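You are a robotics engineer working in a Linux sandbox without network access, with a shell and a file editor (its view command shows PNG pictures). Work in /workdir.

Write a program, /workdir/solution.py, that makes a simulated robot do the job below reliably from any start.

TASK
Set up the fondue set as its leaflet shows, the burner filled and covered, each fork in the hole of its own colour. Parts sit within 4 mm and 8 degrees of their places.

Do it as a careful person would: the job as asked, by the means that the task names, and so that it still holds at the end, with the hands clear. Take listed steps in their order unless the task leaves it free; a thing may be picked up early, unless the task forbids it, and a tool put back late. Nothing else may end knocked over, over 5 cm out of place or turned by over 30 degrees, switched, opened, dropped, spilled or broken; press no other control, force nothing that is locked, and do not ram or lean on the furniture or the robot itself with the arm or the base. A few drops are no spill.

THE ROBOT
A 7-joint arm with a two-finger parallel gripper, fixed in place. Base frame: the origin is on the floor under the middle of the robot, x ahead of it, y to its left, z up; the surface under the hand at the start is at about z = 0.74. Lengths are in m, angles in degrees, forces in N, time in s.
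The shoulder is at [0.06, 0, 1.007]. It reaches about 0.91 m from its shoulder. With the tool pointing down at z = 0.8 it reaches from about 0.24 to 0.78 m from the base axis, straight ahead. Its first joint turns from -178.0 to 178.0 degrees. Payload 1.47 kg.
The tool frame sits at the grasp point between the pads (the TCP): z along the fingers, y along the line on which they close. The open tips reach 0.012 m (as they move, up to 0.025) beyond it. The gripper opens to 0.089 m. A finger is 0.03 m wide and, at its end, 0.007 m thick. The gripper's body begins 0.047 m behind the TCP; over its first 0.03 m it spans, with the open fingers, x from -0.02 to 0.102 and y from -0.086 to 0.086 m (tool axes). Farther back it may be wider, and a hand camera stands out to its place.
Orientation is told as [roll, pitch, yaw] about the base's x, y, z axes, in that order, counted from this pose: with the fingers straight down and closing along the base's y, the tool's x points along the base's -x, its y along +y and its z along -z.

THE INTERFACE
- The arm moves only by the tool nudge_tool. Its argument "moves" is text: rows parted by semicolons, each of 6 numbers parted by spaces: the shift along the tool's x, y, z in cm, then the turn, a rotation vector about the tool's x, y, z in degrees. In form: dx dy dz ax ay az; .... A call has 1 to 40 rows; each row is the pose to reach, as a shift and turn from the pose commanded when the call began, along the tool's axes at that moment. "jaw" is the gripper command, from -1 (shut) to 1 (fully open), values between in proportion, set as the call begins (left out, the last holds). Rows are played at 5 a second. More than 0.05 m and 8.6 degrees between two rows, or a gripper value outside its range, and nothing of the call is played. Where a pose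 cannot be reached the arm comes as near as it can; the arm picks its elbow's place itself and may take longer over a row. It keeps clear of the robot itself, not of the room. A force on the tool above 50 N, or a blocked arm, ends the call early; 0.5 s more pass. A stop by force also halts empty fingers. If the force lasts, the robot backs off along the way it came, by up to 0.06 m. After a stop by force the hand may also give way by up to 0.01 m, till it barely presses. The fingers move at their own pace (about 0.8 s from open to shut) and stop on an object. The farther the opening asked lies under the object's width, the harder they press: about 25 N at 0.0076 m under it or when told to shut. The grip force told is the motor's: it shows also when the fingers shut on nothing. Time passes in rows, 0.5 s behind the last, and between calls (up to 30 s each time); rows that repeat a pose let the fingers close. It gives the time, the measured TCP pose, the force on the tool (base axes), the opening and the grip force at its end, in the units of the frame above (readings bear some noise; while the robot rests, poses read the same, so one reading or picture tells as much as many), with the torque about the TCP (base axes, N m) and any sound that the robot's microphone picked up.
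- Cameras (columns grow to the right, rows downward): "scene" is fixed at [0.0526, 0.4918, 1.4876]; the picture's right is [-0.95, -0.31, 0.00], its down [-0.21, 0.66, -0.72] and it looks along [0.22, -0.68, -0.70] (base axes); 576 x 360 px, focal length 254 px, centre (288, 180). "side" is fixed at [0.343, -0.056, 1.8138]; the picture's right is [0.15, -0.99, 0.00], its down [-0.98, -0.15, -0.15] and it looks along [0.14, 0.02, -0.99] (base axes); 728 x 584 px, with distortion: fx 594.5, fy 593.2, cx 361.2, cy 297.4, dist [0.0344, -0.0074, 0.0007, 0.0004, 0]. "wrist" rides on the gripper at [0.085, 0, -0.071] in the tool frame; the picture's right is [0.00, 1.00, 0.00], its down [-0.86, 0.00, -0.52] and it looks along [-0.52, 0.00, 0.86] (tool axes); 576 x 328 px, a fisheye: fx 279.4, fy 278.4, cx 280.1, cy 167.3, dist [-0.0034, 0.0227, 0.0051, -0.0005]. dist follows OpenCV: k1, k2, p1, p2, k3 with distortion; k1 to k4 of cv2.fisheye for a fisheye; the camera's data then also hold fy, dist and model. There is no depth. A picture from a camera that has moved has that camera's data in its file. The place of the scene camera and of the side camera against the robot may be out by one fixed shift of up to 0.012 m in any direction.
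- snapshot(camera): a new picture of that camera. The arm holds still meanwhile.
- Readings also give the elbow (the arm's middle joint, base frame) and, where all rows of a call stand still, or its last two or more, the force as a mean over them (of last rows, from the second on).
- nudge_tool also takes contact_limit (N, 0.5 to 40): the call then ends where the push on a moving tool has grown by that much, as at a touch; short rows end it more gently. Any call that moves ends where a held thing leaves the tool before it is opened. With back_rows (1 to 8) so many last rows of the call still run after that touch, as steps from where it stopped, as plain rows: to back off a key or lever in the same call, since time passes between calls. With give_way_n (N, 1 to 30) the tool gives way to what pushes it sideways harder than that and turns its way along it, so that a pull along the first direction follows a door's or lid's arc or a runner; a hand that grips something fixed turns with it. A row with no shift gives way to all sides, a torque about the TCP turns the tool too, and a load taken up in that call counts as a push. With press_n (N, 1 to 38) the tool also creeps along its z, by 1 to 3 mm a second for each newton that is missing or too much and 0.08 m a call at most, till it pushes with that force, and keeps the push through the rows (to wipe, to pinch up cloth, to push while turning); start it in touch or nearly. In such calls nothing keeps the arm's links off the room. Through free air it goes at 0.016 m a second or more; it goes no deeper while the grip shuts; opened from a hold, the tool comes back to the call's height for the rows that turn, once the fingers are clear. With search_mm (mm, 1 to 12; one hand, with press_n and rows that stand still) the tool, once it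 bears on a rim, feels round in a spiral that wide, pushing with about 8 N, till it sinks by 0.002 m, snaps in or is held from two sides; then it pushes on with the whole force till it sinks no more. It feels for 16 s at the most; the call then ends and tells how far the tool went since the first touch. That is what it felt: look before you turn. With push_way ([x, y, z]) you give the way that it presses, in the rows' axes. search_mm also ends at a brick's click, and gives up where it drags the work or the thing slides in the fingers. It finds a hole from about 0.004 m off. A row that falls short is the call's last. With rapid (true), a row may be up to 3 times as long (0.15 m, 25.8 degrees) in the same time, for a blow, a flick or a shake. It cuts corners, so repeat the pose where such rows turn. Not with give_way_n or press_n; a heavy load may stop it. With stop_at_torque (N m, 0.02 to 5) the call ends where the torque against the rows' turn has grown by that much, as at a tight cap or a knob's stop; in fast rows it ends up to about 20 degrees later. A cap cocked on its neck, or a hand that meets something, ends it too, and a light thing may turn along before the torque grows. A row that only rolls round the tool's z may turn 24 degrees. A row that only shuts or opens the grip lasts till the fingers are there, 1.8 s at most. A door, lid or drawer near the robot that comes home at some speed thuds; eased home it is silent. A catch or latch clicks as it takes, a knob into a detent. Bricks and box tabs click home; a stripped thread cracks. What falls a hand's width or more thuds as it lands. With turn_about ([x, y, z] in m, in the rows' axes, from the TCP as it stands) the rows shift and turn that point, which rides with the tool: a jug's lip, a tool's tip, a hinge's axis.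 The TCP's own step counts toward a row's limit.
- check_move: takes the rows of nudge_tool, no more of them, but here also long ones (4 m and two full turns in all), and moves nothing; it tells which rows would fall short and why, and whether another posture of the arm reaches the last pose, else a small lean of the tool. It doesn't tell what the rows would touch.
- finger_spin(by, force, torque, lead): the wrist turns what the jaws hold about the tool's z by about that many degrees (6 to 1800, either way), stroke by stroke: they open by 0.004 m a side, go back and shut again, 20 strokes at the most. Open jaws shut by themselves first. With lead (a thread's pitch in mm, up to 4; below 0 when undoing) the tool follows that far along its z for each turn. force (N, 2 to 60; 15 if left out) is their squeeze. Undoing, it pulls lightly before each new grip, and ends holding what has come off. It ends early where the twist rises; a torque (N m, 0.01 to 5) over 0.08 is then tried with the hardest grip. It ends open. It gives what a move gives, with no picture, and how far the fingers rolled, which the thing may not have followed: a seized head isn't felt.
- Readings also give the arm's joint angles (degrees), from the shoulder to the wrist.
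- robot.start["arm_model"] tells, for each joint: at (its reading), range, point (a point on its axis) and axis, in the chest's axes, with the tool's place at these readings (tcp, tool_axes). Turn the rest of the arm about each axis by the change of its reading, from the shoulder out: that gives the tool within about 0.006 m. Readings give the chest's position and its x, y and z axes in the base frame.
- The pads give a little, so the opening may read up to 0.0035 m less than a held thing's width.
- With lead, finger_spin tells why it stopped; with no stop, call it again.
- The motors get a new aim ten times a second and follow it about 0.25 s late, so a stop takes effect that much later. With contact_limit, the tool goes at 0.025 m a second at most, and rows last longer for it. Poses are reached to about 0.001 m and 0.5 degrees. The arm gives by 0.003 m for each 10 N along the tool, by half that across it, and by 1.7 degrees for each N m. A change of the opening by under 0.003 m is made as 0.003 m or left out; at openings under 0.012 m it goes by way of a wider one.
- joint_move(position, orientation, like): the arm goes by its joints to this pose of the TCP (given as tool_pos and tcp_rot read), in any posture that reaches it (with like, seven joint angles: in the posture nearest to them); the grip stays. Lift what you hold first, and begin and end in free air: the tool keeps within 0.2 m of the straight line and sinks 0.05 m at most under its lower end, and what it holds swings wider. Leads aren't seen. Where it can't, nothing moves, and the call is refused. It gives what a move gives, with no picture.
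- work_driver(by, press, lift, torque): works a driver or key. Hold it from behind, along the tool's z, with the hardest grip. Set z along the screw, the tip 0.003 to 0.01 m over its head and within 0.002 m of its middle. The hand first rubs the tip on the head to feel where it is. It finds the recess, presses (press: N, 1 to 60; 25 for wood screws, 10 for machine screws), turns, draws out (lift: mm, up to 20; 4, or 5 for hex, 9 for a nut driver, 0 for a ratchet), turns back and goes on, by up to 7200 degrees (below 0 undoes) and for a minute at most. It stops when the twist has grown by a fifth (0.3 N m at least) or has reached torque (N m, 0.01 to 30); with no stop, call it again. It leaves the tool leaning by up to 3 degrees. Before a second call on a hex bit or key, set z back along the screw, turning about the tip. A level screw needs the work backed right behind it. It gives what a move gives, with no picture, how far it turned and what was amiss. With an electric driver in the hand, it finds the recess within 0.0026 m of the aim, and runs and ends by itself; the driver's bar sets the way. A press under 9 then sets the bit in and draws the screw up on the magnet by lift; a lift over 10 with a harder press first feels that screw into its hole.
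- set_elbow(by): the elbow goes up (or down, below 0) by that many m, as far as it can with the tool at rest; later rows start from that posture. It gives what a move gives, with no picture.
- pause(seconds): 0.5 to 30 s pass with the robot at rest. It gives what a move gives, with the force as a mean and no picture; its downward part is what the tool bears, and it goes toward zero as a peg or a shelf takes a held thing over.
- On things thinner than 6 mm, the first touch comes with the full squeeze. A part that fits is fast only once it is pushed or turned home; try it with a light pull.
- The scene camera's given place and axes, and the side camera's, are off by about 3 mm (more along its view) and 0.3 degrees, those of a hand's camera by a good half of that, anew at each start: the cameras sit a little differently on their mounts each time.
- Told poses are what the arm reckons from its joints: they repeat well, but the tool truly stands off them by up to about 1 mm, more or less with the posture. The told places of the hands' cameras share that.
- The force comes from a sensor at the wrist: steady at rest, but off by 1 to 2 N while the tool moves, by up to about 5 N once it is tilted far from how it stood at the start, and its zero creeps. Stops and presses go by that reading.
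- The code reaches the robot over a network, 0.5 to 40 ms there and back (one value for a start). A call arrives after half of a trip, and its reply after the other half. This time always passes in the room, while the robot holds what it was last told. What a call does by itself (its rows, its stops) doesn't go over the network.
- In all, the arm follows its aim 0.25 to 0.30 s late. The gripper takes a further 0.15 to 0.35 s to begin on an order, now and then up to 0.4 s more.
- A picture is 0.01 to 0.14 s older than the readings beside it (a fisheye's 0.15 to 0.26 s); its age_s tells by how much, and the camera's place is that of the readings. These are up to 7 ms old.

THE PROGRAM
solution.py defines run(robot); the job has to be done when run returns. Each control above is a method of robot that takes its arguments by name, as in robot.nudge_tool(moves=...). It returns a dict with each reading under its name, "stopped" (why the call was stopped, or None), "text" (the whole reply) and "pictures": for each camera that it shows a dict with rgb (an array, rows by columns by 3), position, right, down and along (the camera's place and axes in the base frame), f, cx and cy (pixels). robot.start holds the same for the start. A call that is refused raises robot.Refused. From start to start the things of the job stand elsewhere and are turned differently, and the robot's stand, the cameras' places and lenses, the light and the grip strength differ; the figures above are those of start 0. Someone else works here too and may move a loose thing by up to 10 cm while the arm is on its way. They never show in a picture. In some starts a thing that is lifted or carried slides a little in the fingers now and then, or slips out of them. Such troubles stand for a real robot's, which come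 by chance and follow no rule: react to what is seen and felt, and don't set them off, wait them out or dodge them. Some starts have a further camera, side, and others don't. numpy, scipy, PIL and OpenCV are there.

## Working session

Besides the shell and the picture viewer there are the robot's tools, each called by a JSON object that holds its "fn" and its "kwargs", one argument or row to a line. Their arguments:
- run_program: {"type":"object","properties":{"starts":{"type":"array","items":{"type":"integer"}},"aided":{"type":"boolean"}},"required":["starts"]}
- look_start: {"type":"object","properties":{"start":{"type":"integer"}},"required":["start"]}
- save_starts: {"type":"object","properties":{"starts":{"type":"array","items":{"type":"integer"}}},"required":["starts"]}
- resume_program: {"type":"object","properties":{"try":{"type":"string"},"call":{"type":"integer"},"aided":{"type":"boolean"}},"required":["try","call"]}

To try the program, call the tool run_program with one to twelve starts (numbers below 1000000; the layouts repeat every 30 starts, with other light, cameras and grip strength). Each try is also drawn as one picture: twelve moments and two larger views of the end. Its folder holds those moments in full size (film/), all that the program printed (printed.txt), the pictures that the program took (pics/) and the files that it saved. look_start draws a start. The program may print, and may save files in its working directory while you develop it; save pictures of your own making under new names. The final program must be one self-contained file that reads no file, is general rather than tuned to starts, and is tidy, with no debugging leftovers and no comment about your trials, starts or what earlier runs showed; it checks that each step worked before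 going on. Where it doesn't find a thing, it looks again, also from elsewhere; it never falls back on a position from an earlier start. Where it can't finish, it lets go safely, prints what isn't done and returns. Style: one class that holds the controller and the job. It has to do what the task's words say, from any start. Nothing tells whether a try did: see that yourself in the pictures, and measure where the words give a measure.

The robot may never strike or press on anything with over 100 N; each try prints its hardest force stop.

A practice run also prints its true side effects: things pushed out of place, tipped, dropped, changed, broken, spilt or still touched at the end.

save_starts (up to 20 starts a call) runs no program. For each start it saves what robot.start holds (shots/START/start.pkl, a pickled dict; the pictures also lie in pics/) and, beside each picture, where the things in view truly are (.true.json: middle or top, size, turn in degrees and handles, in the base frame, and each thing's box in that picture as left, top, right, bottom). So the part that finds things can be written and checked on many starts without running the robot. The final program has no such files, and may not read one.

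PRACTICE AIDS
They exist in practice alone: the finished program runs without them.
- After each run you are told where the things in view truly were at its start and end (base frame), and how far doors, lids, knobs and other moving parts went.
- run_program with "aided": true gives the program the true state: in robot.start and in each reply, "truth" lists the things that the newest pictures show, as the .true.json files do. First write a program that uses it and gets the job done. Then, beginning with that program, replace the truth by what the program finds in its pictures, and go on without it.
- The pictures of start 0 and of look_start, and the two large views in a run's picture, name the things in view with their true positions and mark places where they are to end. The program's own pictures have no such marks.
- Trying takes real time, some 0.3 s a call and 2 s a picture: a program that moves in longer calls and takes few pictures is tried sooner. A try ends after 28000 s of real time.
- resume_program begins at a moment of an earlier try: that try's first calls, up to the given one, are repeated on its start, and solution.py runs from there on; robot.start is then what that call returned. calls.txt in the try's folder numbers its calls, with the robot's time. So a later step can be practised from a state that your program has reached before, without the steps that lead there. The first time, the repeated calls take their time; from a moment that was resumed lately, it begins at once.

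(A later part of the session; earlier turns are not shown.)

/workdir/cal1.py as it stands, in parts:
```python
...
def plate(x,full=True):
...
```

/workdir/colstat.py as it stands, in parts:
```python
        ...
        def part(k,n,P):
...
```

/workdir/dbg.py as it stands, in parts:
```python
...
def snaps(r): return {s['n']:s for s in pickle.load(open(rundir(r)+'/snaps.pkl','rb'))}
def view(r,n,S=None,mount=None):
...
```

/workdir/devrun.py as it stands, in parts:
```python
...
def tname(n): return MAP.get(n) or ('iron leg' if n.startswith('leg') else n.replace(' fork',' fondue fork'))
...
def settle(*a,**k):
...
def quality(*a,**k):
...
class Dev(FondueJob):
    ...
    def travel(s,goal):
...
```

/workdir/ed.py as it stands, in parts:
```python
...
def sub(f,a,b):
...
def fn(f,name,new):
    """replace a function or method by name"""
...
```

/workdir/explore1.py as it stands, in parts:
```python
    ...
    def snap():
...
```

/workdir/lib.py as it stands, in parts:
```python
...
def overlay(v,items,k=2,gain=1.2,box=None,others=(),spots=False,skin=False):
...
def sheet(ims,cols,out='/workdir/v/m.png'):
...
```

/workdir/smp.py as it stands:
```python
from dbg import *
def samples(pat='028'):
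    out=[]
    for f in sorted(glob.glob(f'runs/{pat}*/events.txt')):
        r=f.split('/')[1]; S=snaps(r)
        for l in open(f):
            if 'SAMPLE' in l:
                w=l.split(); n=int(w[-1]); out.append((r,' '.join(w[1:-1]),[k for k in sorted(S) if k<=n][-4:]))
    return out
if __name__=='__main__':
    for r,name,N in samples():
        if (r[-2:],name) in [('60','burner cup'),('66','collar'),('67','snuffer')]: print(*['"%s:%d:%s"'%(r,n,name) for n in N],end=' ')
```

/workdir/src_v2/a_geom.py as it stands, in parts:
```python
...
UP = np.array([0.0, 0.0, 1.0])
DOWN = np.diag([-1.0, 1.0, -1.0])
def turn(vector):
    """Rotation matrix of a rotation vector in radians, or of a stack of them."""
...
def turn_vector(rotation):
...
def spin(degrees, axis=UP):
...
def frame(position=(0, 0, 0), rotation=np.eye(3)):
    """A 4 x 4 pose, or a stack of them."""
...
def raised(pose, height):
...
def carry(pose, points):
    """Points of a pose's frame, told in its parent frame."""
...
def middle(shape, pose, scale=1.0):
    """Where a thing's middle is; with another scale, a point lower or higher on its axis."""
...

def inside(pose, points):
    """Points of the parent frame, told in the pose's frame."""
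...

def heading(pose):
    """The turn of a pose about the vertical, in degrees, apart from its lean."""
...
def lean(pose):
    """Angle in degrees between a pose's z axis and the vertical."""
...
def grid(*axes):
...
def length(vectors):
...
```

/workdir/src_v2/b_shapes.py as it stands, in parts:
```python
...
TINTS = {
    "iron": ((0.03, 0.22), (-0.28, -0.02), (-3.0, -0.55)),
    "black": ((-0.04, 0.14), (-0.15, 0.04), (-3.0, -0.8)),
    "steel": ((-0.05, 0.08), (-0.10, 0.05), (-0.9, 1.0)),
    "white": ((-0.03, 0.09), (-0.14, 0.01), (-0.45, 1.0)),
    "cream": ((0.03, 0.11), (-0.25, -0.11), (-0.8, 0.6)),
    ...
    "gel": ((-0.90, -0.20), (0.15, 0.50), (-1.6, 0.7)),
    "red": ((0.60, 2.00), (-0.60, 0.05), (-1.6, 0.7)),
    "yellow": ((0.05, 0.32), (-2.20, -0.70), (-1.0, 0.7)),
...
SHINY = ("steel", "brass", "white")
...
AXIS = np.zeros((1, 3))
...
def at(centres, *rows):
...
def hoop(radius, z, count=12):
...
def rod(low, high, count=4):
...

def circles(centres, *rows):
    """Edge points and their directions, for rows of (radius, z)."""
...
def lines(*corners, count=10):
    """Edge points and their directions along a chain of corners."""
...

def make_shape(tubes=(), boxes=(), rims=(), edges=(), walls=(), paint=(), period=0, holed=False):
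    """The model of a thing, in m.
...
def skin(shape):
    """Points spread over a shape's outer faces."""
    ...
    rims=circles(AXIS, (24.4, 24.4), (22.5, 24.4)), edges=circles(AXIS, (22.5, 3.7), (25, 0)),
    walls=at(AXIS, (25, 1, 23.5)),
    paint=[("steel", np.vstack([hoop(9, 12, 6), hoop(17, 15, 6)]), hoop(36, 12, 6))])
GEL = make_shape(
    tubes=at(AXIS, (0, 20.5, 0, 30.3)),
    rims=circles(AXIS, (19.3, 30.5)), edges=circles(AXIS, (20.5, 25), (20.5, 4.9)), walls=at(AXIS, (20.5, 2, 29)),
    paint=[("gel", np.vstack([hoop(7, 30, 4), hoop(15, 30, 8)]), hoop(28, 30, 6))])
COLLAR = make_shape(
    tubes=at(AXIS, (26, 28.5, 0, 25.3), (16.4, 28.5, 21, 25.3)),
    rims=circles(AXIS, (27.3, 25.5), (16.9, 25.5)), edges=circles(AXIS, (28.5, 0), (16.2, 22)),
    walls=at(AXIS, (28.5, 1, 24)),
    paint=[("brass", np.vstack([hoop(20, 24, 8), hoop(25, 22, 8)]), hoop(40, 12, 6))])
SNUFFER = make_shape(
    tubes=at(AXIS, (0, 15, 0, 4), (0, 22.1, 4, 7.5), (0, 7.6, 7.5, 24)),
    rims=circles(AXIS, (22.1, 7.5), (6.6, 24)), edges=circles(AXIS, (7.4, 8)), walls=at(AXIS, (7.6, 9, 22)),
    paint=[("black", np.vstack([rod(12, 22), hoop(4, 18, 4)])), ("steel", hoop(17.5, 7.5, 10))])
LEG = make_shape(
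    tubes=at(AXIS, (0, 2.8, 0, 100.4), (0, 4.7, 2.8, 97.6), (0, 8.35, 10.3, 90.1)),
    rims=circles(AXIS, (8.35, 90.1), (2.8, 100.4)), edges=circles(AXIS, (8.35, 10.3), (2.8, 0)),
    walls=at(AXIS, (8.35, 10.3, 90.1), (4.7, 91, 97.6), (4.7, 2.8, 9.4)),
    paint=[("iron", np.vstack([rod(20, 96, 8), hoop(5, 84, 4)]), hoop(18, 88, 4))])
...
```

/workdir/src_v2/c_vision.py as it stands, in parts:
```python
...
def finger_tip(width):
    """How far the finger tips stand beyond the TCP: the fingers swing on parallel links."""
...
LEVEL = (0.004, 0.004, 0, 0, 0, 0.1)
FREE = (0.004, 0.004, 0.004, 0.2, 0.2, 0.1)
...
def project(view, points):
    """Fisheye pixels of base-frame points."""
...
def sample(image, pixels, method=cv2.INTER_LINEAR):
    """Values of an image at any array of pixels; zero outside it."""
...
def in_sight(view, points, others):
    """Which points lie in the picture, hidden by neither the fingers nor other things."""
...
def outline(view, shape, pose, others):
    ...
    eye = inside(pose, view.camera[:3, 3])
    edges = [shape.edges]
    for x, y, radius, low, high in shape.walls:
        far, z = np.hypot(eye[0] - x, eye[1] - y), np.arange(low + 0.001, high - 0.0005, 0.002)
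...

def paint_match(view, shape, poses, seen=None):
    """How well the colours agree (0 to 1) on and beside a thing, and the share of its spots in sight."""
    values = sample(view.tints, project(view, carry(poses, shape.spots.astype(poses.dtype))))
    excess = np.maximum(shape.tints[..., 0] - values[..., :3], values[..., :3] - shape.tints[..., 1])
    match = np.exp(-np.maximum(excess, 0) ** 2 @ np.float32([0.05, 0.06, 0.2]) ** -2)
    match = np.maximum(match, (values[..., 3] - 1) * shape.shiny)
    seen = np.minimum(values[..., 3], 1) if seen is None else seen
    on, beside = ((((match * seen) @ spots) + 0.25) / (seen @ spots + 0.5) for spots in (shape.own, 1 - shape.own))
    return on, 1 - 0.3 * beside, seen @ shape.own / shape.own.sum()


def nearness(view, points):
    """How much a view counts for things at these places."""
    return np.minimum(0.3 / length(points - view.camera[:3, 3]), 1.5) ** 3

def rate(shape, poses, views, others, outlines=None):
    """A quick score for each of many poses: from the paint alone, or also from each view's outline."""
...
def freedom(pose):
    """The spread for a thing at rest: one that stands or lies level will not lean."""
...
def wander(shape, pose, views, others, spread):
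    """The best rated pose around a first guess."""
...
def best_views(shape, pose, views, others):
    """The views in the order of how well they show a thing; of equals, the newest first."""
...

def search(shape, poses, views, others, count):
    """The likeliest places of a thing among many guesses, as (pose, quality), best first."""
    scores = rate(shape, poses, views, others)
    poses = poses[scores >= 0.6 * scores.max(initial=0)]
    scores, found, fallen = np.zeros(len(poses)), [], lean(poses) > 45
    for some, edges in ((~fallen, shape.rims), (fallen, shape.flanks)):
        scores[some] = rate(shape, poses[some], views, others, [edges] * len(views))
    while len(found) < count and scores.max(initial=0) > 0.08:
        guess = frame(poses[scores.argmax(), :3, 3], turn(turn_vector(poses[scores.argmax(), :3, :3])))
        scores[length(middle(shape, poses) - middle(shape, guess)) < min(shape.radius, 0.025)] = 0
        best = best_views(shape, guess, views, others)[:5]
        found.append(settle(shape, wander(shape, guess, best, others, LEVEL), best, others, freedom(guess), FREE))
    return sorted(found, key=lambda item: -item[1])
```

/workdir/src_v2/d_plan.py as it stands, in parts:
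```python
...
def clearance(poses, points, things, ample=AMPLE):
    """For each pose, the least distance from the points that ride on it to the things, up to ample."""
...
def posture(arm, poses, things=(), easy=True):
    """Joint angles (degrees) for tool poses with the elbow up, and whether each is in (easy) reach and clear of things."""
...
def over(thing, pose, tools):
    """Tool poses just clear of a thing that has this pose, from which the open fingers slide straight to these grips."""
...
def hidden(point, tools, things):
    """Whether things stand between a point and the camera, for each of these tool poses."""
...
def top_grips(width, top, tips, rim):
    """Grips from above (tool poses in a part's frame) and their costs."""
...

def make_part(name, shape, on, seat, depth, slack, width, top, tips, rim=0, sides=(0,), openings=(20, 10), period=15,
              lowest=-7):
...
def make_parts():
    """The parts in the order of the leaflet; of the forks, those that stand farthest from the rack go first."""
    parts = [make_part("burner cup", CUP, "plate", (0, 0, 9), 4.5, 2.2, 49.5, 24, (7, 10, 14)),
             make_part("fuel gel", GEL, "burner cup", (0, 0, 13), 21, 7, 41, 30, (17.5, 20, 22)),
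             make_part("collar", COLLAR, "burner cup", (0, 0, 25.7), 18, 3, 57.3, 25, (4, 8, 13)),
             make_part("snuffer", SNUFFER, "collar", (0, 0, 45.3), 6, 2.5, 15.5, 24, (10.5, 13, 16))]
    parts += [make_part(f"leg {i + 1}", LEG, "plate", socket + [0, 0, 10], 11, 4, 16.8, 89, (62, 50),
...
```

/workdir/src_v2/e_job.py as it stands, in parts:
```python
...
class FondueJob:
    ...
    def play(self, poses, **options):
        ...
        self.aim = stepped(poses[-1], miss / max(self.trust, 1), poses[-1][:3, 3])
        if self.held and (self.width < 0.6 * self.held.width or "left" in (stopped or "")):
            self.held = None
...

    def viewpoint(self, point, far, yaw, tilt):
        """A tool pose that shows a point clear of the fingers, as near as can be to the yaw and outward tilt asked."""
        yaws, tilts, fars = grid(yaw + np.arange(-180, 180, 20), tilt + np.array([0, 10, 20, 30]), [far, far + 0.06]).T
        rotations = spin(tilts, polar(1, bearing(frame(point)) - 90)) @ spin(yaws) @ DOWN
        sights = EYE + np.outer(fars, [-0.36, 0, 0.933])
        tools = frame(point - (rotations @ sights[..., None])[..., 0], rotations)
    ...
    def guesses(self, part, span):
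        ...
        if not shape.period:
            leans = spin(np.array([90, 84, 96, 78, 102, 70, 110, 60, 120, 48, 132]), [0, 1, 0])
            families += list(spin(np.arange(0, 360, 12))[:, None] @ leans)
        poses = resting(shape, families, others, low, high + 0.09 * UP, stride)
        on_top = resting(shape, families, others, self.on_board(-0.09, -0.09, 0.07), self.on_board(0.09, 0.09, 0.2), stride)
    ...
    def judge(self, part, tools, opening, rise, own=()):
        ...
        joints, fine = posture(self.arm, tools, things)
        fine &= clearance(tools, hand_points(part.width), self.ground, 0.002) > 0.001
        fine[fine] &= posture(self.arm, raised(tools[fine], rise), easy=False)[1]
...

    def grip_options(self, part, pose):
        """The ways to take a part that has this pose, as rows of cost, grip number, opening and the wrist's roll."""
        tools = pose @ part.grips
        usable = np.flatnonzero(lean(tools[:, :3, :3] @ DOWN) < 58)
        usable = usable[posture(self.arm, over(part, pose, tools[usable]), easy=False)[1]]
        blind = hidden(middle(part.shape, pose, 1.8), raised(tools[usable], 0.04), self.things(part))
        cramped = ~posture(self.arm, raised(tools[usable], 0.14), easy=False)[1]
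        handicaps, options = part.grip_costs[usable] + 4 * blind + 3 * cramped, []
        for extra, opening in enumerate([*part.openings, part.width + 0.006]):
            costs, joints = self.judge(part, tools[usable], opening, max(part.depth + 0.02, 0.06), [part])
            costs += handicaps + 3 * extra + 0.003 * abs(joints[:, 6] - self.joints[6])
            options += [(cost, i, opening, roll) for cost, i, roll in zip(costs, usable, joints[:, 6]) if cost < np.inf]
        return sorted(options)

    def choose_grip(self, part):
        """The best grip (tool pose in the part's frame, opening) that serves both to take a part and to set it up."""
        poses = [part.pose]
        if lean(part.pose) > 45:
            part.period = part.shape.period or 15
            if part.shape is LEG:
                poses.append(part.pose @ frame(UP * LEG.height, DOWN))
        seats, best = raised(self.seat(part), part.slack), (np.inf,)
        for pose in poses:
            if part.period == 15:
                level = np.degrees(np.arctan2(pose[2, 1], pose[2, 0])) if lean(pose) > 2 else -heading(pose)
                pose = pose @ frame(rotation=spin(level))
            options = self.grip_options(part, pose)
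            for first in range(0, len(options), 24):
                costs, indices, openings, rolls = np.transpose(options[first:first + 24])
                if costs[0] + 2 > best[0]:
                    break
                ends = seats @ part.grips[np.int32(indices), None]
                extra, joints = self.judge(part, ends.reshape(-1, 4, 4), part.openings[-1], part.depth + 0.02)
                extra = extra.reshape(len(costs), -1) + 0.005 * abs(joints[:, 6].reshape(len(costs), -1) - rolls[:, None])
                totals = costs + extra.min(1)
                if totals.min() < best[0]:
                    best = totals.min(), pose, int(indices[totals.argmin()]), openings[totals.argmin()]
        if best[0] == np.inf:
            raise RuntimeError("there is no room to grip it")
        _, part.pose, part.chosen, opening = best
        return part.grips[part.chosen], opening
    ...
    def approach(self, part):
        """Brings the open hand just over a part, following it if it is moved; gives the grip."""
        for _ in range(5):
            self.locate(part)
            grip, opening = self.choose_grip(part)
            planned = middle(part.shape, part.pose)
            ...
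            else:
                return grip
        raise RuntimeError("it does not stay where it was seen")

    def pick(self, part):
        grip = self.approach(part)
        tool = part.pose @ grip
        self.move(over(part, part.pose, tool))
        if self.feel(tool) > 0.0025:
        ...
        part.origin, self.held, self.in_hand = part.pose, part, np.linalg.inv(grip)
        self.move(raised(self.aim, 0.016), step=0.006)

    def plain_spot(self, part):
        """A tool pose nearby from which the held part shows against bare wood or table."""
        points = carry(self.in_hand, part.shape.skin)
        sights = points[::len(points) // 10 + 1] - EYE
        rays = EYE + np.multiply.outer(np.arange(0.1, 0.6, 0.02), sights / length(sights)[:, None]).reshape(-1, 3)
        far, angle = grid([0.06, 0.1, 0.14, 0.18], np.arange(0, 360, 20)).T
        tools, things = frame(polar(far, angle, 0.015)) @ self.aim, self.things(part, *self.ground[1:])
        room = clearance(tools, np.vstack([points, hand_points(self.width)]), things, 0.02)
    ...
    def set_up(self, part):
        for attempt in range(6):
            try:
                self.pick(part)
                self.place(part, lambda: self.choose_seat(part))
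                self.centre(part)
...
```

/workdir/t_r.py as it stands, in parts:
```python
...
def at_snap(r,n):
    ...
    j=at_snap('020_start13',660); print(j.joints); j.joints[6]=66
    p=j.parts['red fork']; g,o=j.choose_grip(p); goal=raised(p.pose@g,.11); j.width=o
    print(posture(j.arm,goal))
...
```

View /workdir/v/m.png

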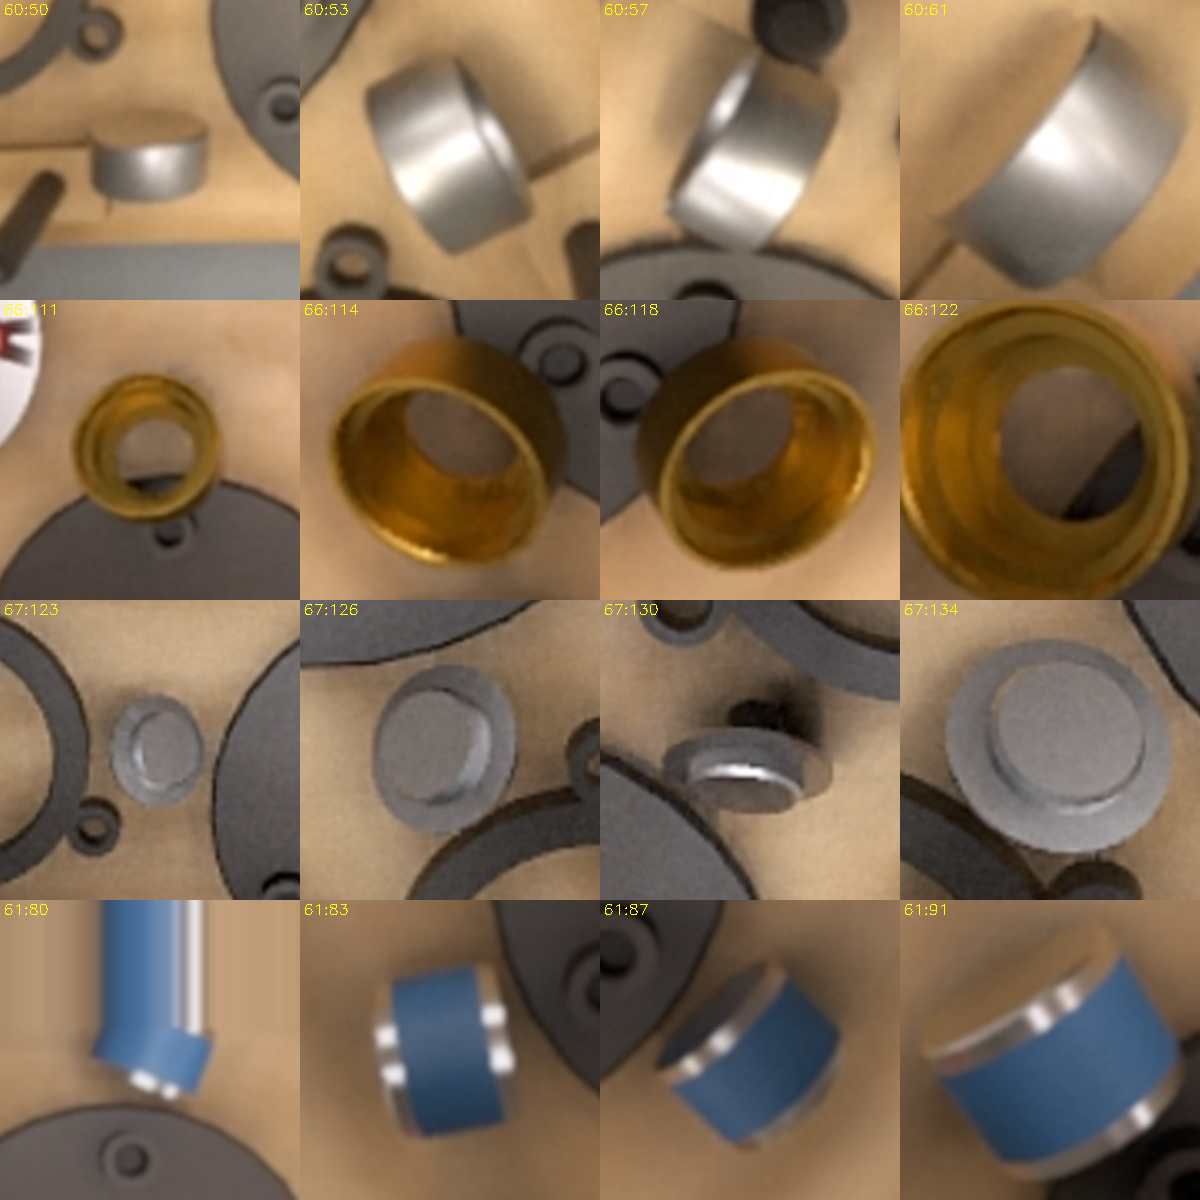

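```bash
cd /workdir; export OMP_NUM_THREADS=1; cat > e1.py <<'EOF'
from ed import *
# ---- shapes
sub(B,'''    "red": ((0.60''','''    "bare": ((-0.05, 0.60), (-1.00, 0.00), (-3.0, 1.0)),
    "red": ((0.60''')
sub(B,'''def circles(centres''','''def facing(points, normals):
    """Spots that show only from the side to which their normals point."""
    return np.hstack(np.broadcast_arrays(points, normals))


def circles(centres''')
fn(B,'make_shape','''
def make_shape(tubes=(), boxes=(), rims=(), edges=(), soles=(), walls=(), paint=(), period=0, holed=False):
    """The model of a thing, in m.

    Its solid is made of tubes (x, y, inner, outer, low, high) and boxes (two corners). Its outline is
    made of rims (edges seen from anywhere above), further edges, soles (edges seen only from below) and
    round walls (x, y, radius, low, high). Paint lists (tint, spots that show it, spots beside the thing
    that don't). Period is the turn after which it looks the same, 0 for a round thing. Slender things
    may stand in a holed one.
    """
    def in_metres(rows):
        return np.reshape([[*row, 0, 0, 0][:6] for row in rows], (-1, 6)) / [1000, 1000, 1000, 1, 1, 1]

    spots = [(point, tint, own) for tint, *sets in paint
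             for points, own in zip(sets, (1, 0)) for point in points]
    flanks = [edge for x, y, radius, low, high in walls[:1] for side in (-1, 1)
              for edge in lines((x, y + side * radius, low), (x, y + side * radius, high))]
    shape = Record(tubes=np.reshape(tubes, (-1, 6)) / 1000, boxes=np.reshape(boxes, (-1, 2, 3)) / 1000,
                   walls=np.reshape(walls, (-1, 5)) / 1000, edges=in_metres([*rims, *edges]), soles=in_metres(soles),
                   rims=in_metres(rims[::len(rims) // 30 + 1]), period=period, holed=holed,
                   tints=np.float32([TINTS[s[1]] for s in spots]), own=np.float32([s[2] for s in spots]),
                   shiny=np.float32([s[1] in SHINY for s in spots]))
    shape.spots, shape.normals = np.hsplit(np.float32(in_metres([s[0] for s in spots])), 2)
    shape.flanks = np.vstack([shape.rims[::4], in_metres(flanks)])
    shape.skin = skin(shape)
    shape.height = shape.skin[:, 2].max()
    shape.slender = bool(shape.height > 8 * length(shape.skin[:, :2]).max())
    shape.balance = UP * np.average(shape.skin[:, 2], weights=length(shape.skin[:, :2]) ** 2)
    shape.radius = length(shape.skin - UP * shape.height / 2).max()
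    return shape
''')
sub(B,'''    walls=at(AXIS, (25, 1, 23.5)),
''','''    soles=circles(AXIS, (24.9, -0.1), (25, 24)), walls=at(AXIS, (25, 1, 23.5)),
''')
sub(B,'''    rims=circles(AXIS, (19.3, 30.5)), edges=circles(AXIS, (20.5, 25), (20.5, 4.9)), walls=at(AXIS, (20.5, 2, 29)),
    paint=[("gel", np.vstack([hoop(7, 30, 4), hoop(15, 30, 8)]), hoop(28, 30, 6))])''','''    rims=circles(AXIS, (19.3, 30.5)), edges=circles(AXIS, (20.5, 25), (20.5, 4.9)),
    soles=circles(AXIS, (20.3, -0.1)), walls=at(AXIS, (20.5, 2, 29)),
    paint=[("gel", facing(np.vstack([hoop(7, 30, 4), hoop(15, 30, 8)]), UP), hoop(28, 30, 6)),
           ("gel", facing(hoop(20.5, 15), hoop(1, 0))), ("bare", facing(hoop(11, 0, 5), -UP))])''')
sub(B,'''    walls=at(AXIS, (28.5, 1, 24)),
''','''    soles=circles(AXIS, (25.8, 0), (28.5, 24)), walls=at(AXIS, (28.5, 1, 24)),
''')
sub(B,'''edges=circles(AXIS, (7.4, 8)), walls=at(AXIS, (7.6, 9, 22)),
    paint=[("black", np.vstack([rod(12, 22), hoop(4, 18, 4)])), ("steel", hoop(17.5, 7.5, 10))])''','''edges=circles(AXIS, (7.4, 8)),
    soles=circles(AXIS, (22.1, 4), (15, 0)), walls=at(AXIS, (7.6, 9, 22)),
    paint=[("black", facing(np.vstack([rod(12, 22), hoop(4, 18, 4)]), UP)), ("steel", hoop(17.5, 7.5, 10)),
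           ("steel", facing(hoop(8, 0, 6), -UP))])''')
# ---- vision
sub(C,'''    edges = [shape.edges]
''','''    edges = [shape.edges, shape.soles[shape.soles[:, 2] > eye[2]]]
''')
fn(C,'paint_match','''
def paint_match(view, shape, poses, seen=None):
    """How well the colours agree (0 to 1) on and beside a thing, and the share of its spots in sight."""
    values = sample(view.tints, project(view, carry(poses, shape.spots)))
    excess = np.maximum(shape.tints[..., 0] - values[..., :3], values[..., :3] - shape.tints[..., 1])
    match = np.exp(-np.maximum(excess, 0) ** 2 @ np.float32([0.05, 0.06, 0.2]) ** -2)
    match = np.maximum(match, (values[..., 3] - 1) * shape.shiny)
    eyes = ((view.camera[:3, 3] - poses[..., None, :3, 3]) @ poses[..., :3, :3])[..., 0, :]
    cosines = (eyes @ shape.normals.T - (shape.spots * shape.normals).sum(1)) / length(eyes)[..., None]
    shown = np.clip(3 * cosines + 1 - 1.5 * length(shape.normals), 0, 1)
    seen = shown * (np.minimum(values[..., 3], 1) if seen is None else seen)
    on, beside = ((((match * seen) @ spots) + 0.25) / (seen @ spots + 0.5) for spots in (shape.own, 1 - shape.own))
    return on, 1 - 0.3 * beside, seen @ shape.own / (shown @ shape.own + 1e-6)
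''')
fn(C,'search','''
def search(shape, poses, views, others, count):
    """The likeliest poses of a thing among many guesses, as (pose, quality), best first."""
    scores = rate(shape, poses, views, others)
    poses = poses[scores >= 0.6 * scores.max(initial=0)]
    scores, found, kinds = np.zeros(len(poses)), [], np.digitize(lean(poses), [55, 125])
    for kind, edges in enumerate([shape.rims, shape.flanks, shape.soles[:len(shape.soles) // 2:2]]):
        scores[kinds == kind] = rate(shape, poses[kinds == kind], views, others, [edges] * len(views))
    while len(found) < count and scores.max(initial=0) > 0.08:
        guess = frame(poses[scores.argmax(), :3, 3], turn(turn_vector(poses[scores.argmax(), :3, :3])))
        near = length(middle(shape, poses) - middle(shape, guess)) < min(shape.radius, 0.025)
        scores[near & (poses[:, :3, 2] @ guess[:3, 2] > 0.75)] = 0
        best = best_views(shape, guess, views, others)[:5]
        found.append(settle(shape, wander(shape, guess, best, others, LEVEL), best, others, freedom(guess), FREE))
    return sorted(found, key=lambda item: -item[1])
''')
# ---- plan
fn(D,'make_part','''
def belt_grips(width, height):
    """Grips across a round part's diameter at one height, from all sides, to turn it over."""
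    azimuth, pitch, depth, shift = grid(np.arange(0, 360, 30), np.arange(-180, 180, 10), [11, 5], [0, 7, -7]).T
    rotation = spin(azimuth) @ DOWN @ spin(pitch, [0, 1, 0])
    offset = np.c_[shift, 0 * shift, depth] / 1000 - UP * finger_tip(width / 1000)
    return frame(UP * height / 1000, rotation) @ frame(offset), 0.5 * (11 - depth) + 0.2 * abs(shift)


def make_hold(width, openings, grips, costs):
    return Record(width=width / 1000, openings=(width + np.array(openings)) / 1000, grips=grips, costs=costs)


def make_part(name, shape, on, seat, depth, slack, width, top, tips, rim=0, sides=(), belt=(), openings=(20, 10),
              period=15, lowest=-7):
    """A part to be set up, with sizes in mm.

    It goes on the part named on: its foot at the seat's x and y from that part and the seat's z above the
    board. It sinks in by depth and may be let go slack short of that; the hand feels for the seat down to
    lowest above it. Period is the turn that leaves it as good. It is gripped at its width, on its axis or at
    the radius rim, from its top down to one of tips (a rod also at one of the heights sides, and best on
    one of its twelve flats), with the fingers open by one of openings more. A part that can tumble is
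    turned over by its belt (width, height).
    """
    grips, costs = top_grips(width, top, tips, rim)
    if sides:
        costs += 5 * np.cos(6 * np.arctan2(grips[:, 1, 1], grips[:, 0, 1])) ** 2
        grips, costs = map(np.concatenate, zip((grips, costs), side_grips(width, sides)))
    holds = [make_hold(width, openings, grips, costs)]
    if belt:
        holds.append(make_hold(belt[0], openings, *belt_grips(*belt)))
    return Record(name=name, shape=shape, on=on, seat=np.array(seat) / 1000, depth=depth / 1000, slack=slack / 1000,
                  lowest=lowest / 1000, period=period, holds=holds, hold=holds[0], chosen=0, pose=None, origin=None,
                  since=0, sure=False, placed=False)
''')
sub(D,'49.5, 24, (7, 10, 14))','49.5, 24, (7, 10, 14), belt=(49.5, 12))')
sub(D,'41, 30, (17.5, 20, 22))','41, 30, (17.5, 20, 22), belt=(41, 15))')
sub(D,'57.3, 25, (4, 8, 13))','57.3, 25, (4, 8, 13), belt=(57.3, 14))')
sub(D,'15.5, 24, (10.5, 13, 16))','15.5, 24, (10.5, 13, 16), belt=(44.2, 6))')
# ---- job
s=open(E).read()
s=s.replace('part.width','part.hold.width').replace('self.held.width','self.held.hold.width').replace('part.openings','part.hold.openings').replace('part.grip_costs','part.hold.costs').replace('part.grips','part.hold.grips')
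open(E,'w').write(s)
sub(E,'''def viewpoint(self, point, far, yaw, tilt):
        """A tool pose that shows a point clear of the fingers, as near as can be to the yaw and outward tilt asked."""''','''def viewpoint(self, point, far, yaw, tilt, slant=0):
        """A tool pose that shows a point clear of the fingers, as near as can be to the yaw and outward tilt asked.

        With a slant the camera looks that much more from the side.
        """''')
sub(E,'@ spin(yaws) @ DOWN\n','@ spin(yaws) @ DOWN @ spin(-slant, [0, 1, 0])\n')
fn(E,'look_at','''
    def look_at(self, point, far, yaw, tilt=0, slant=0):
        self.travel(self.viewpoint(point, far, yaw, tilt, slant))
        return self.look()
''')
sub(E,'''            leans = spin(np.array([90, 84, 96, 78, 102, 70, 110, 60, 120, 48, 132]), [0, 1, 0])
            families += list(spin(np.arange(0, 360, 12))[:, None] @ leans)
''','''            leans = [90, 84, 96, 78, 102] + [70, 110, 60, 120, 48, 132] * shape.slender
            families += list(spin(np.arange(0, 360, 12))[:, None] @ spin(np.array(leans), [0, 1, 0]))
        if len(shape.soles):
            families.append(families[0] @ DOWN)
            families += [spin(np.arange(way, way + 30, 15)) @ spin(tilt, [0, 1, 0])
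                         for tilt in (40, 62, 118, 140) for way in range(0, 360, 30)]
''')
fn(E,'grip_options','''
    def grip_options(self, part, pose):
        """The ways to take a part that has this pose, each with its cost, opening and the wrist's roll."""
        hold, tools = part.hold, pose @ part.hold.grips
        usable = np.flatnonzero((lean(tools[:, :3, :3] @ DOWN) < 58) & (abs(tools[:, 2, 1]) < 0.6))
        usable = usable[posture(self.arm, over(part, pose, tools[usable]), easy=False)[1]]
        blind = hidden(middle(part.shape, pose, 1.8), raised(tools[usable], 0.04), self.things(part))
        cramped = ~posture(self.arm, raised(tools[usable], 0.14), easy=False)[1]
        handicaps, options = hold.costs[usable] + 4 * blind + 3 * cramped, {}
        for extra, opening in enumerate([*hold.openings, hold.width + 0.006]):
            costs, joints = self.judge(part, tools[usable], opening, max(part.depth + 0.02, 0.06),
                                       [Record(shape=part.shape, pose=pose)])
            costs += handicaps + 3 * extra + 0.003 * abs(joints[:, 6] - self.joints[6])
            for cost, i, roll in zip(costs, usable, joints[:, 6]):
                if cost < (options[i].cost if i in options else np.inf):
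                    options[i] = Record(cost=cost, pose=pose, index=i, opening=opening, roll=roll)
        return list(options.values())

    def rests(self, part, tilt):
        """Poses in which a part may be laid down at this tilt, at two roomy places on the board; a rod's top toward the robot."""
        spots = carry(self.plate.pose, grid(np.arange(-0.06, 0.16, 0.015), np.arange(-0.31, 0.32, 0.015), [0]))
        scores = clearance(frame(spots), 0.008 * UP[None], self.things(part, *self.ground[1:]), 0.1)
        scores -= 0.03 * length(spots - part.pose[:3, 3])
        first = spots[scores.argmax()]
        second = spots[(scores * (length(spots - first) > 0.08)).argmax()]
        ways, spins = grid(np.arange(-60, 61, 30) if part.shape.slender else np.arange(0, 360, 30),
                           np.arange(0, 360 if tilt else 1, 30)).T
        poses = frame(rotation=spin(ways) @ spin(-tilt, [0, 1, 0]) @ spin(spins)) @ frame(-UP * part.shape.height / 2)
        poses = raised(poses, -carry(poses, part.shape.skin)[..., 2].min(1))
        return np.concatenate([frame(spot) @ poses for spot in (first, second)])

    def best_grip(self, part, options, goals):
        """Of the ways to take a part, the one that best serves to bring it to one of these poses, and that pose."""
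        least, best, options = np.inf, None, sorted(options, key=lambda option: option.cost)
        for some in (options[first:first + 24] for first in range(0, len(options), 24)):
            costs, indices, rolls = map(np.array, zip(*((o.cost, o.index, o.roll) for o in some)))
            if costs[0] + 2 > least:
                break
            ends = goals @ part.hold.grips[indices, None]
            i, j = np.nonzero((abs(ends[..., 2, 1]) < 0.1) & (lean(ends[..., :3, :3] @ DOWN) < 61 + 30 * part.shape.slender))
            extra, joints = self.judge(part, ends[i, j], part.hold.openings[-1], part.depth + 0.02)
            totals = costs[i] + extra + 0.005 * abs(joints[:, 6] - rolls[i])
            if totals.min(initial=np.inf) < least:
                least, best = totals.min(), (some[i[totals.argmin()]], goals[j[totals.argmin()]])
        return best
''')
fn(E,'choose_grip','''
    def choose_grip(self, part):
        """A grip (tool pose in the part's frame, opening) that serves both to take a part and to set it up.

        Failing that, one to lay it down at a roomy place and as upright as can be; the pose for that comes third.
        """
        shape, poses, fallen = part.shape, [part.pose], lean(part.pose) > 45
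        if fallen:
            part.period = shape.period or 15
            poses += [flipped(shape, part.pose)] * (shape is LEG)
        if part.period == 15:
            poses = [pose @ frame(rotation=spin(np.degrees(np.arctan2(pose[2, 1], pose[2, 0]))
                                                if 2 < lean(pose) < 178 else -heading(pose))) for pose in poses]
        tilts = [90] * fallen if shape.slender else [0] if shape.period else [0, 15, 30, 45, 90]
        for tilt in [None] * (shape.slender or not fallen) + tilts:
            if tilt is None or tilt == tilts[0]:
                part.hold = part.holds[0 if tilt is None else -1]
                options = [option for pose in poses for option in self.grip_options(part, pose)]
            best = self.best_grip(part, options, raised(self.seat(part), part.slack) if tilt is None else self.rests(part, tilt))
            if best:
                part.pose, part.chosen = best[0].pose, best[0].index
                return part.hold.grips[part.chosen], best[0].opening, None if tilt is None else best[1]
        raise RuntimeError("there is no room to grip it")
''')
sub(A,'''def inside(pose''','''def flipped(shape, pose):
    """A thing's pose with its ends swapped."""
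    return pose @ frame(UP * shape.height, DOWN)


def inside(pose''')
sub(E,'following it if it is moved; gives the grip."""','following it if it is moved; gives the grip and any detour."""')
sub(E,'grip, opening = self.choose_grip(part)','grip, opening, rest = self.choose_grip(part)')
sub(E,'''                return grip
''','''                return grip, rest
''')
sub(E,'''    def pick(self, part):
        grip = self.approach(part)
''','''    def pick(self, part):
        """Takes a part up; tells the pose in which it has to be laid down first, if it can't be set up as it is held."""
        grip, rest = self.approach(part)
''')
sub(E,'''        self.move(raised(self.aim, 0.016), step=0.006)
''','''        self.move(raised(self.aim, 0.016), step=0.006)
        return rest

    def lay_down(self, rest):
        tool = rest @ np.linalg.inv(self.in_hand)
        self.travel(raised(tool, 0.022))
        self.feel(raised(tool, -0.008))
        self.let_go()
''')
sub(E,'''        for attempt in range(6):
            try:
                self.pick(part)
''','''        for attempt in range(10):
            try:
                rest = self.pick(part)
                if rest is not None:
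                    self.lay_down(rest)
                    continue
''')
EOF
python3 e1.py; cat > t_t.py <<'EOF'
# tumbled samples: search results
from t_r import *
from smp import samples
CASES=samples()+[('027_start49','fuel gel',[91,95,100,103]),('027_start50','fuel gel',[108,111,115]),('027_start54','fuel gel',[73,77,80,89]),('027_start56','collar',[121,125,128]),('027_start57','fuel gel',[97,101,104])]
def setup(r,name,N):
    S=snaps(r); N=[n for n in N if n in S]; j=at_snap(r,N[0]); p=j.parts[name]; p.origin=p.pose
    j.views=[view(r,n,S) for n in N]; j.shots=len(N); p.since=0
    T=[t for n in N for t in S[n]['truth'] if t['name']==tname(name)]; t=min(T,key=lambda t:length(p.pose[:3,3]-t['centre']))
    return j,p,t
if __name__=='__main__':
  for r,name,N in CASES:
    if name not in sys.argv[1].split(','): continue
    j,p,t=setup(r,name,N); t0=time.time(); p.pose=frame(np.array(t['centre'])+[.003,-.004,-.012])
    G=j.guesses(p,.03); F=search(p.shape,G,j.views,j.things(p),6)
    print(r[-2:],name,len(j.views),'tilt',t['tilt'],' | '.join('%.2f %.0fmm l%d a%d'%(m,1000*length(middle(p.shape,q)-t['centre']),lean(q),np.degrees(np.arctan2(q[1,2],q[0,2]))) for q,m in F[:5]),len(G),'%.0fs'%(time.time()-t0),flush=True)
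EOF
python3 t_t.py "burner cup,fuel gel" & python3 t_t.py "collar,snuffer" > /tmp/o2; wait; cat /tmp/o2
```

```text
60 burner cup 4 tilt 91 0.26 3mm l56 a-171 | 0.24 3mm l124 a9 | 0.22 4mm l117 a164 | 0.18 5mm l59 a-88 | 0.17 4mm l114 a102 18557 4s
60 fuel gel 4 tilt 90 0.52 1mm l88 a136 | 0.52 1mm l88 a136 | 0.49 1mm l90 a136 | 0.45 1mm l90 a-43 | 0.18 6mm l0 a0 19200 4s
61 burner cup 4 tilt 0 0.67 1mm l180 a0 | 0.62 1mm l0 a0 | 0.29 13mm l119 a76 | 0.26 14mm l60 a-95 | 0.20 16mm l119 a-166 20480 5s
61 fuel gel 4 tilt 90 0.48 1mm l91 a161 | 0.42 1mm l90 a-18 | 0.20 5mm l5 a-137 | 0.18 6mm l6 a-64 | 0.14 22mm l143 a-73 20480 4s
62 burner cup 4 tilt 16 0.59 2mm l161 a104 | 0.58 2mm l161 a105 | 0.58 1mm l15 a-76 | 0.58 1mm l14 a-75 | 0.43 3mm l165 a-118 20480 4s
62 fuel gel 4 tilt 90 0.42 3mm l94 a-42 | 0.15 10mm l114 a100 | 0.13 81mm l120 a45 | 0.12 52mm l146 a63 | 0.11 41mm l140 a-46 20480 4s
66 burner cup 4 tilt 14 0.69 0mm l165 a-99 | 0.64 0mm l12 a77 | 0.57 1mm l10 a96 | 0.44 5mm l15 a-32 | 0.34 8mm l41 a-68 20480 5s
66 fuel gel 4 tilt 90 0.15 62mm l164 a24 | 0.13 49mm l164 a-42 | 0.12 64mm l142 a69 | 0.11 61mm l142 a-69 | 0.10 22mm l122 a-5 8252 4s
67 burner cup 4 tilt 0 0.63 0mm l0 a0 | 0.61 0mm l180 a2 | 0.46 3mm l14 a-97 | 0.40 1mm l6 a-12 | 0.24 2mm l15 a1 20480 4s
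49 fuel gel 4 tilt 103 0.64 1mm l102 a11 | 0.64 1mm l102 a11 | 0.52 2mm l107 a12 | 0.43 5mm l102 a11 | 0.28 9mm l139 a7 20480 4s
50 fuel gel 3 tilt 90 0.49 2mm l89 a-68 | 0.40 2mm l89 a111 | 0.22 2mm l19 a71 | 0.20 6mm l35 a-52 | 0.17 27mm l120 a-139 19200 3s
54 fuel gel 4 tilt 0 0.54 5mm l9 a122 | 0.50 1mm l0 a0 | 0.37 5mm l15 a168 | 0.35 12mm l60 a-48 | 0.19 14mm l119 a-63 19200 5s
57 fuel gel 2 tilt 90 0.50 3mm l90 a-102 | 0.40 3mm l91 a78 | 0.25 6mm l37 a-73 | 0.25 6mm l38 a50 | 0.15 6mm l120 a-170 20480 2s
64 snuffer 4 tilt 0 0.73 1mm l1 a-142 | 0.71 1mm l0 a0 | 0.54 10mm l179 a96 | 0.53 10mm l179 a147 | 0.53 10mm l179 a124 20480 4s
66 collar 4 tilt 155 0.31 0mm l155 a-176 | 0.25 1mm l151 a-162 | 0.21 10mm l60 a-97 | 0.21 1mm l20 a-1 | 0.17 6mm l93 a178 70160 5s
66 snuffer 4 tilt 0 0.78 2mm l0 a114 | 0.56 11mm l178 a-83 | 0.55 2mm l8 a-41 | 0.29 10mm l167 a148 | 0.17 9mm l115 a165 19200 4s
67 collar 4 tilt 147 0.33 1mm l146 a-169 | 0.20 2mm l142 a-174 | 0.19 1mm l31 a-89 | 0.19 2mm l34 a-103 | 0.18 1mm l31 a8 70160 5s
67 snuffer 4 tilt 135 0.54 2mm l132 a109 | 0.53 2mm l132 a110 | 0.34 5mm l127 a129 | 0.27 11mm l141 a-89 | 0.23 6mm l142 a-16 19200 4s
56 collar 3 tilt 180 0.47 2mm l180 a-12 | 0.35 3mm l0 a0 | 0.25 18mm l60 a-107 | 0.22 19mm l60 a28 | 0.17 16mm l90 a-169 68880 4s
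```

```bash
cd /workdir; export OMP_NUM_THREADS=1; cat > t_o.py <<'EOF'
# overlay of a fit started from the truth: t_o.py run:part:azimuth ...
from t_t import *
ims=[]
for a in sys.argv[1:]:
    rr,name,*az=a.split(':'); r,name,N=[c for c in CASES if c[0].endswith(rr) and c[1]==name][0]; j,p,t=setup(r,name,N); sh=p.shape; O=j.things(p)
    P=[frame(t['centre'],spin(float(w))@spin(float(t['tilt']),[0,1,0]))@frame(-UP*sh.height/2) for w in (az or range(0,360,15))]
    P=[fit(sh,q,j.views,O,(.001,.001,.001,.1,.1,.1)) for q in P]; M=[quality(sh,q,j.views,O)[0] for q in P]; q=P[int(np.argmax(M))]
    print(a,'mark %.2f'%max(M),'l%d a%d'%(lean(q),np.degrees(np.arctan2(q[1,2],q[0,2]))),(middle(sh,q)-t['centre'])*1000,[('%.2f/%.2f'%(quality(sh,q,[v],O,False)[0],paint_match(v,sh,q)[0])) for v in j.views])
    ims+=[overlay(v,[(sh,q)],k=3,box=260,others=O) for v in (j.views*2)[:4]]
sheet(ims,4)
EOF
python3 t_o.py "60:burner cup" "66:fuel gel" "66:collar" "62:fuel gel"
```

```text
60:burner cup mark 0.45 l92 a177 [-0.1899  0.0448  0.1129] ['0.44/0.77', '0.52/0.95', '0.49/0.87', '0.43/0.95']
66:fuel gel mark 0.47 l91 a-90 [-0.0081 -0.3562  0.9598] ['0.39/0.83', '0.62/0.56', '0.49/0.77', '0.53/0.53']
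66:collar mark 0.33 l155 a-163 [-0.1512  0.5233 -0.4401] ['0.54/0.96', '0.51/0.47', '0.51/0.31', '0.58/0.74']
62:fuel gel mark 0.41 l91 a-44 [-0.6064  1.0996  1.7447] ['0.25/0.88', '0.45/0.93', '0.49/0.82', '0.61/0.54']
```

View /workdir/v/m.png

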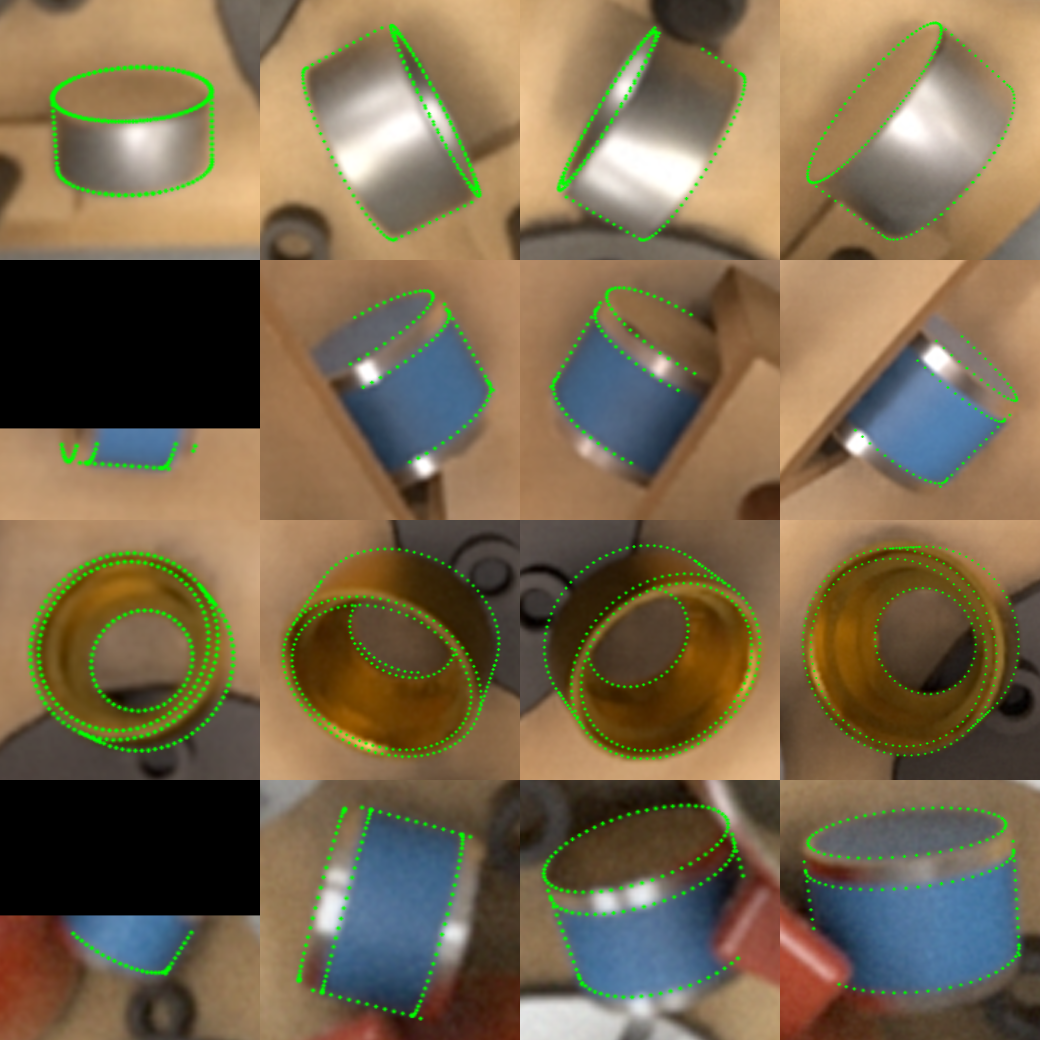

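```bash
cd /workdir; export OMP_NUM_THREADS=1; python3 - <<'EOF'
from t_t import *
r='028_start66'; S=snaps(r); ims=[]
for n in (79,82,86,90):
    v=view(r,n,S); f=v.snap['furniture'][1]; ims.append(overlay(v,[(RACK,f)],k=1.1))
sheet(ims,2)
np.set_printoptions(precision=2)
for rr,name in (('66','fuel gel'),('62','fuel gel'),('61','fuel gel'),('60','fuel gel'),('49','fuel gel'),('66','collar'),('67','collar'),('56','collar')):
    r,name,N=[c for c in CASES if c[0].endswith(rr) and c[1]==name][0]; j,p,t=setup(r,name,N); sh=p.shape; O=j.things(p)
    P=[frame(t['centre'],spin(float(w))@spin(float(t['tilt']),[0,1,0]))@frame(-UP*sh.height/2) for w in range(0,360,15)]
    P=[fit(sh,q,j.views,O,(.001,.001,.001,.1,.1,.1)) for q in P]; M=[quality(sh,q,j.views,O)[0] for q in P]; q=P[int(np.argmax(M))]; out=[]
    for v in j.views[1:]:
        e=inside(q,v.camera[:3,3]); c=e[2]/length(e)
        pts=(hoop(.01,.03*(c>0),6) if name=='fuel gel' else sh.spots[sh.own>0]); pts=carry(q,pts); pts=pts[in_sight(v,pts,O)]
        if len(pts):
            x=sample(v.tints,project(v,pts))[:,:3]; out.append('c%.2f %s'%(c,np.median(x,0) if name=='fuel gel' else np.percentile(x,[15,85],axis=0).T.ravel()))
    print(rr,*out)
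EOF
```

```text
66 c0.34 [-0.11  0.13 -0.68] c-0.28 [ 0.25 -0.42 -0.42] c0.29 [ 0.03 -0.01 -0.49]
62 c0.10 [ 0.09 -0.11 -0.01] c-0.36 [ 0.31 -0.55 -0.76] c0.39 [-0.04  0.09 -0.61]
61 c0.11 [ 0.05 -0.07 -0.18] c0.30 [ 0.07 -0.01 -1.25] c-0.25 [ 0.25 -0.4  -0.33]
60 c0.01 [0.01 0.01 0.04] c0.42 [ 0.28 -0.44 -0.36] c-0.25 [ 0.03 -0.09 -0.93]
49 c0.21 [-0.04  0.01 -1.18] c-0.74 [ 0.04 -0.01 -1.34] c-0.86 [ 0.03 -0.   -0.95]
66 c-0.71 [ 0.33  0.49 -1.67 -0.94 -1.35 -0.6 ] c-0.80 [ 0.33  0.5  -1.77 -0.87 -1.62 -0.56] c-0.89 [ 0.28  0.45 -1.69 -1.01 -1.01 -0.57]
67 c-0.62 [ 0.3   0.51 -1.44 -0.98 -1.18 -0.28] c-0.69 [ 0.31  0.52 -1.56 -0.83 -1.71 -0.69] c-0.86 [ 0.3   0.47 -1.65 -0.86 -1.11 -0.57]
56 c-0.94 [ 0.13  0.37 -1.06 -0.7  -0.48  0.09] c-0.95 [-0.    0.32 -0.98 -0.22 -0.4   0.19]
```

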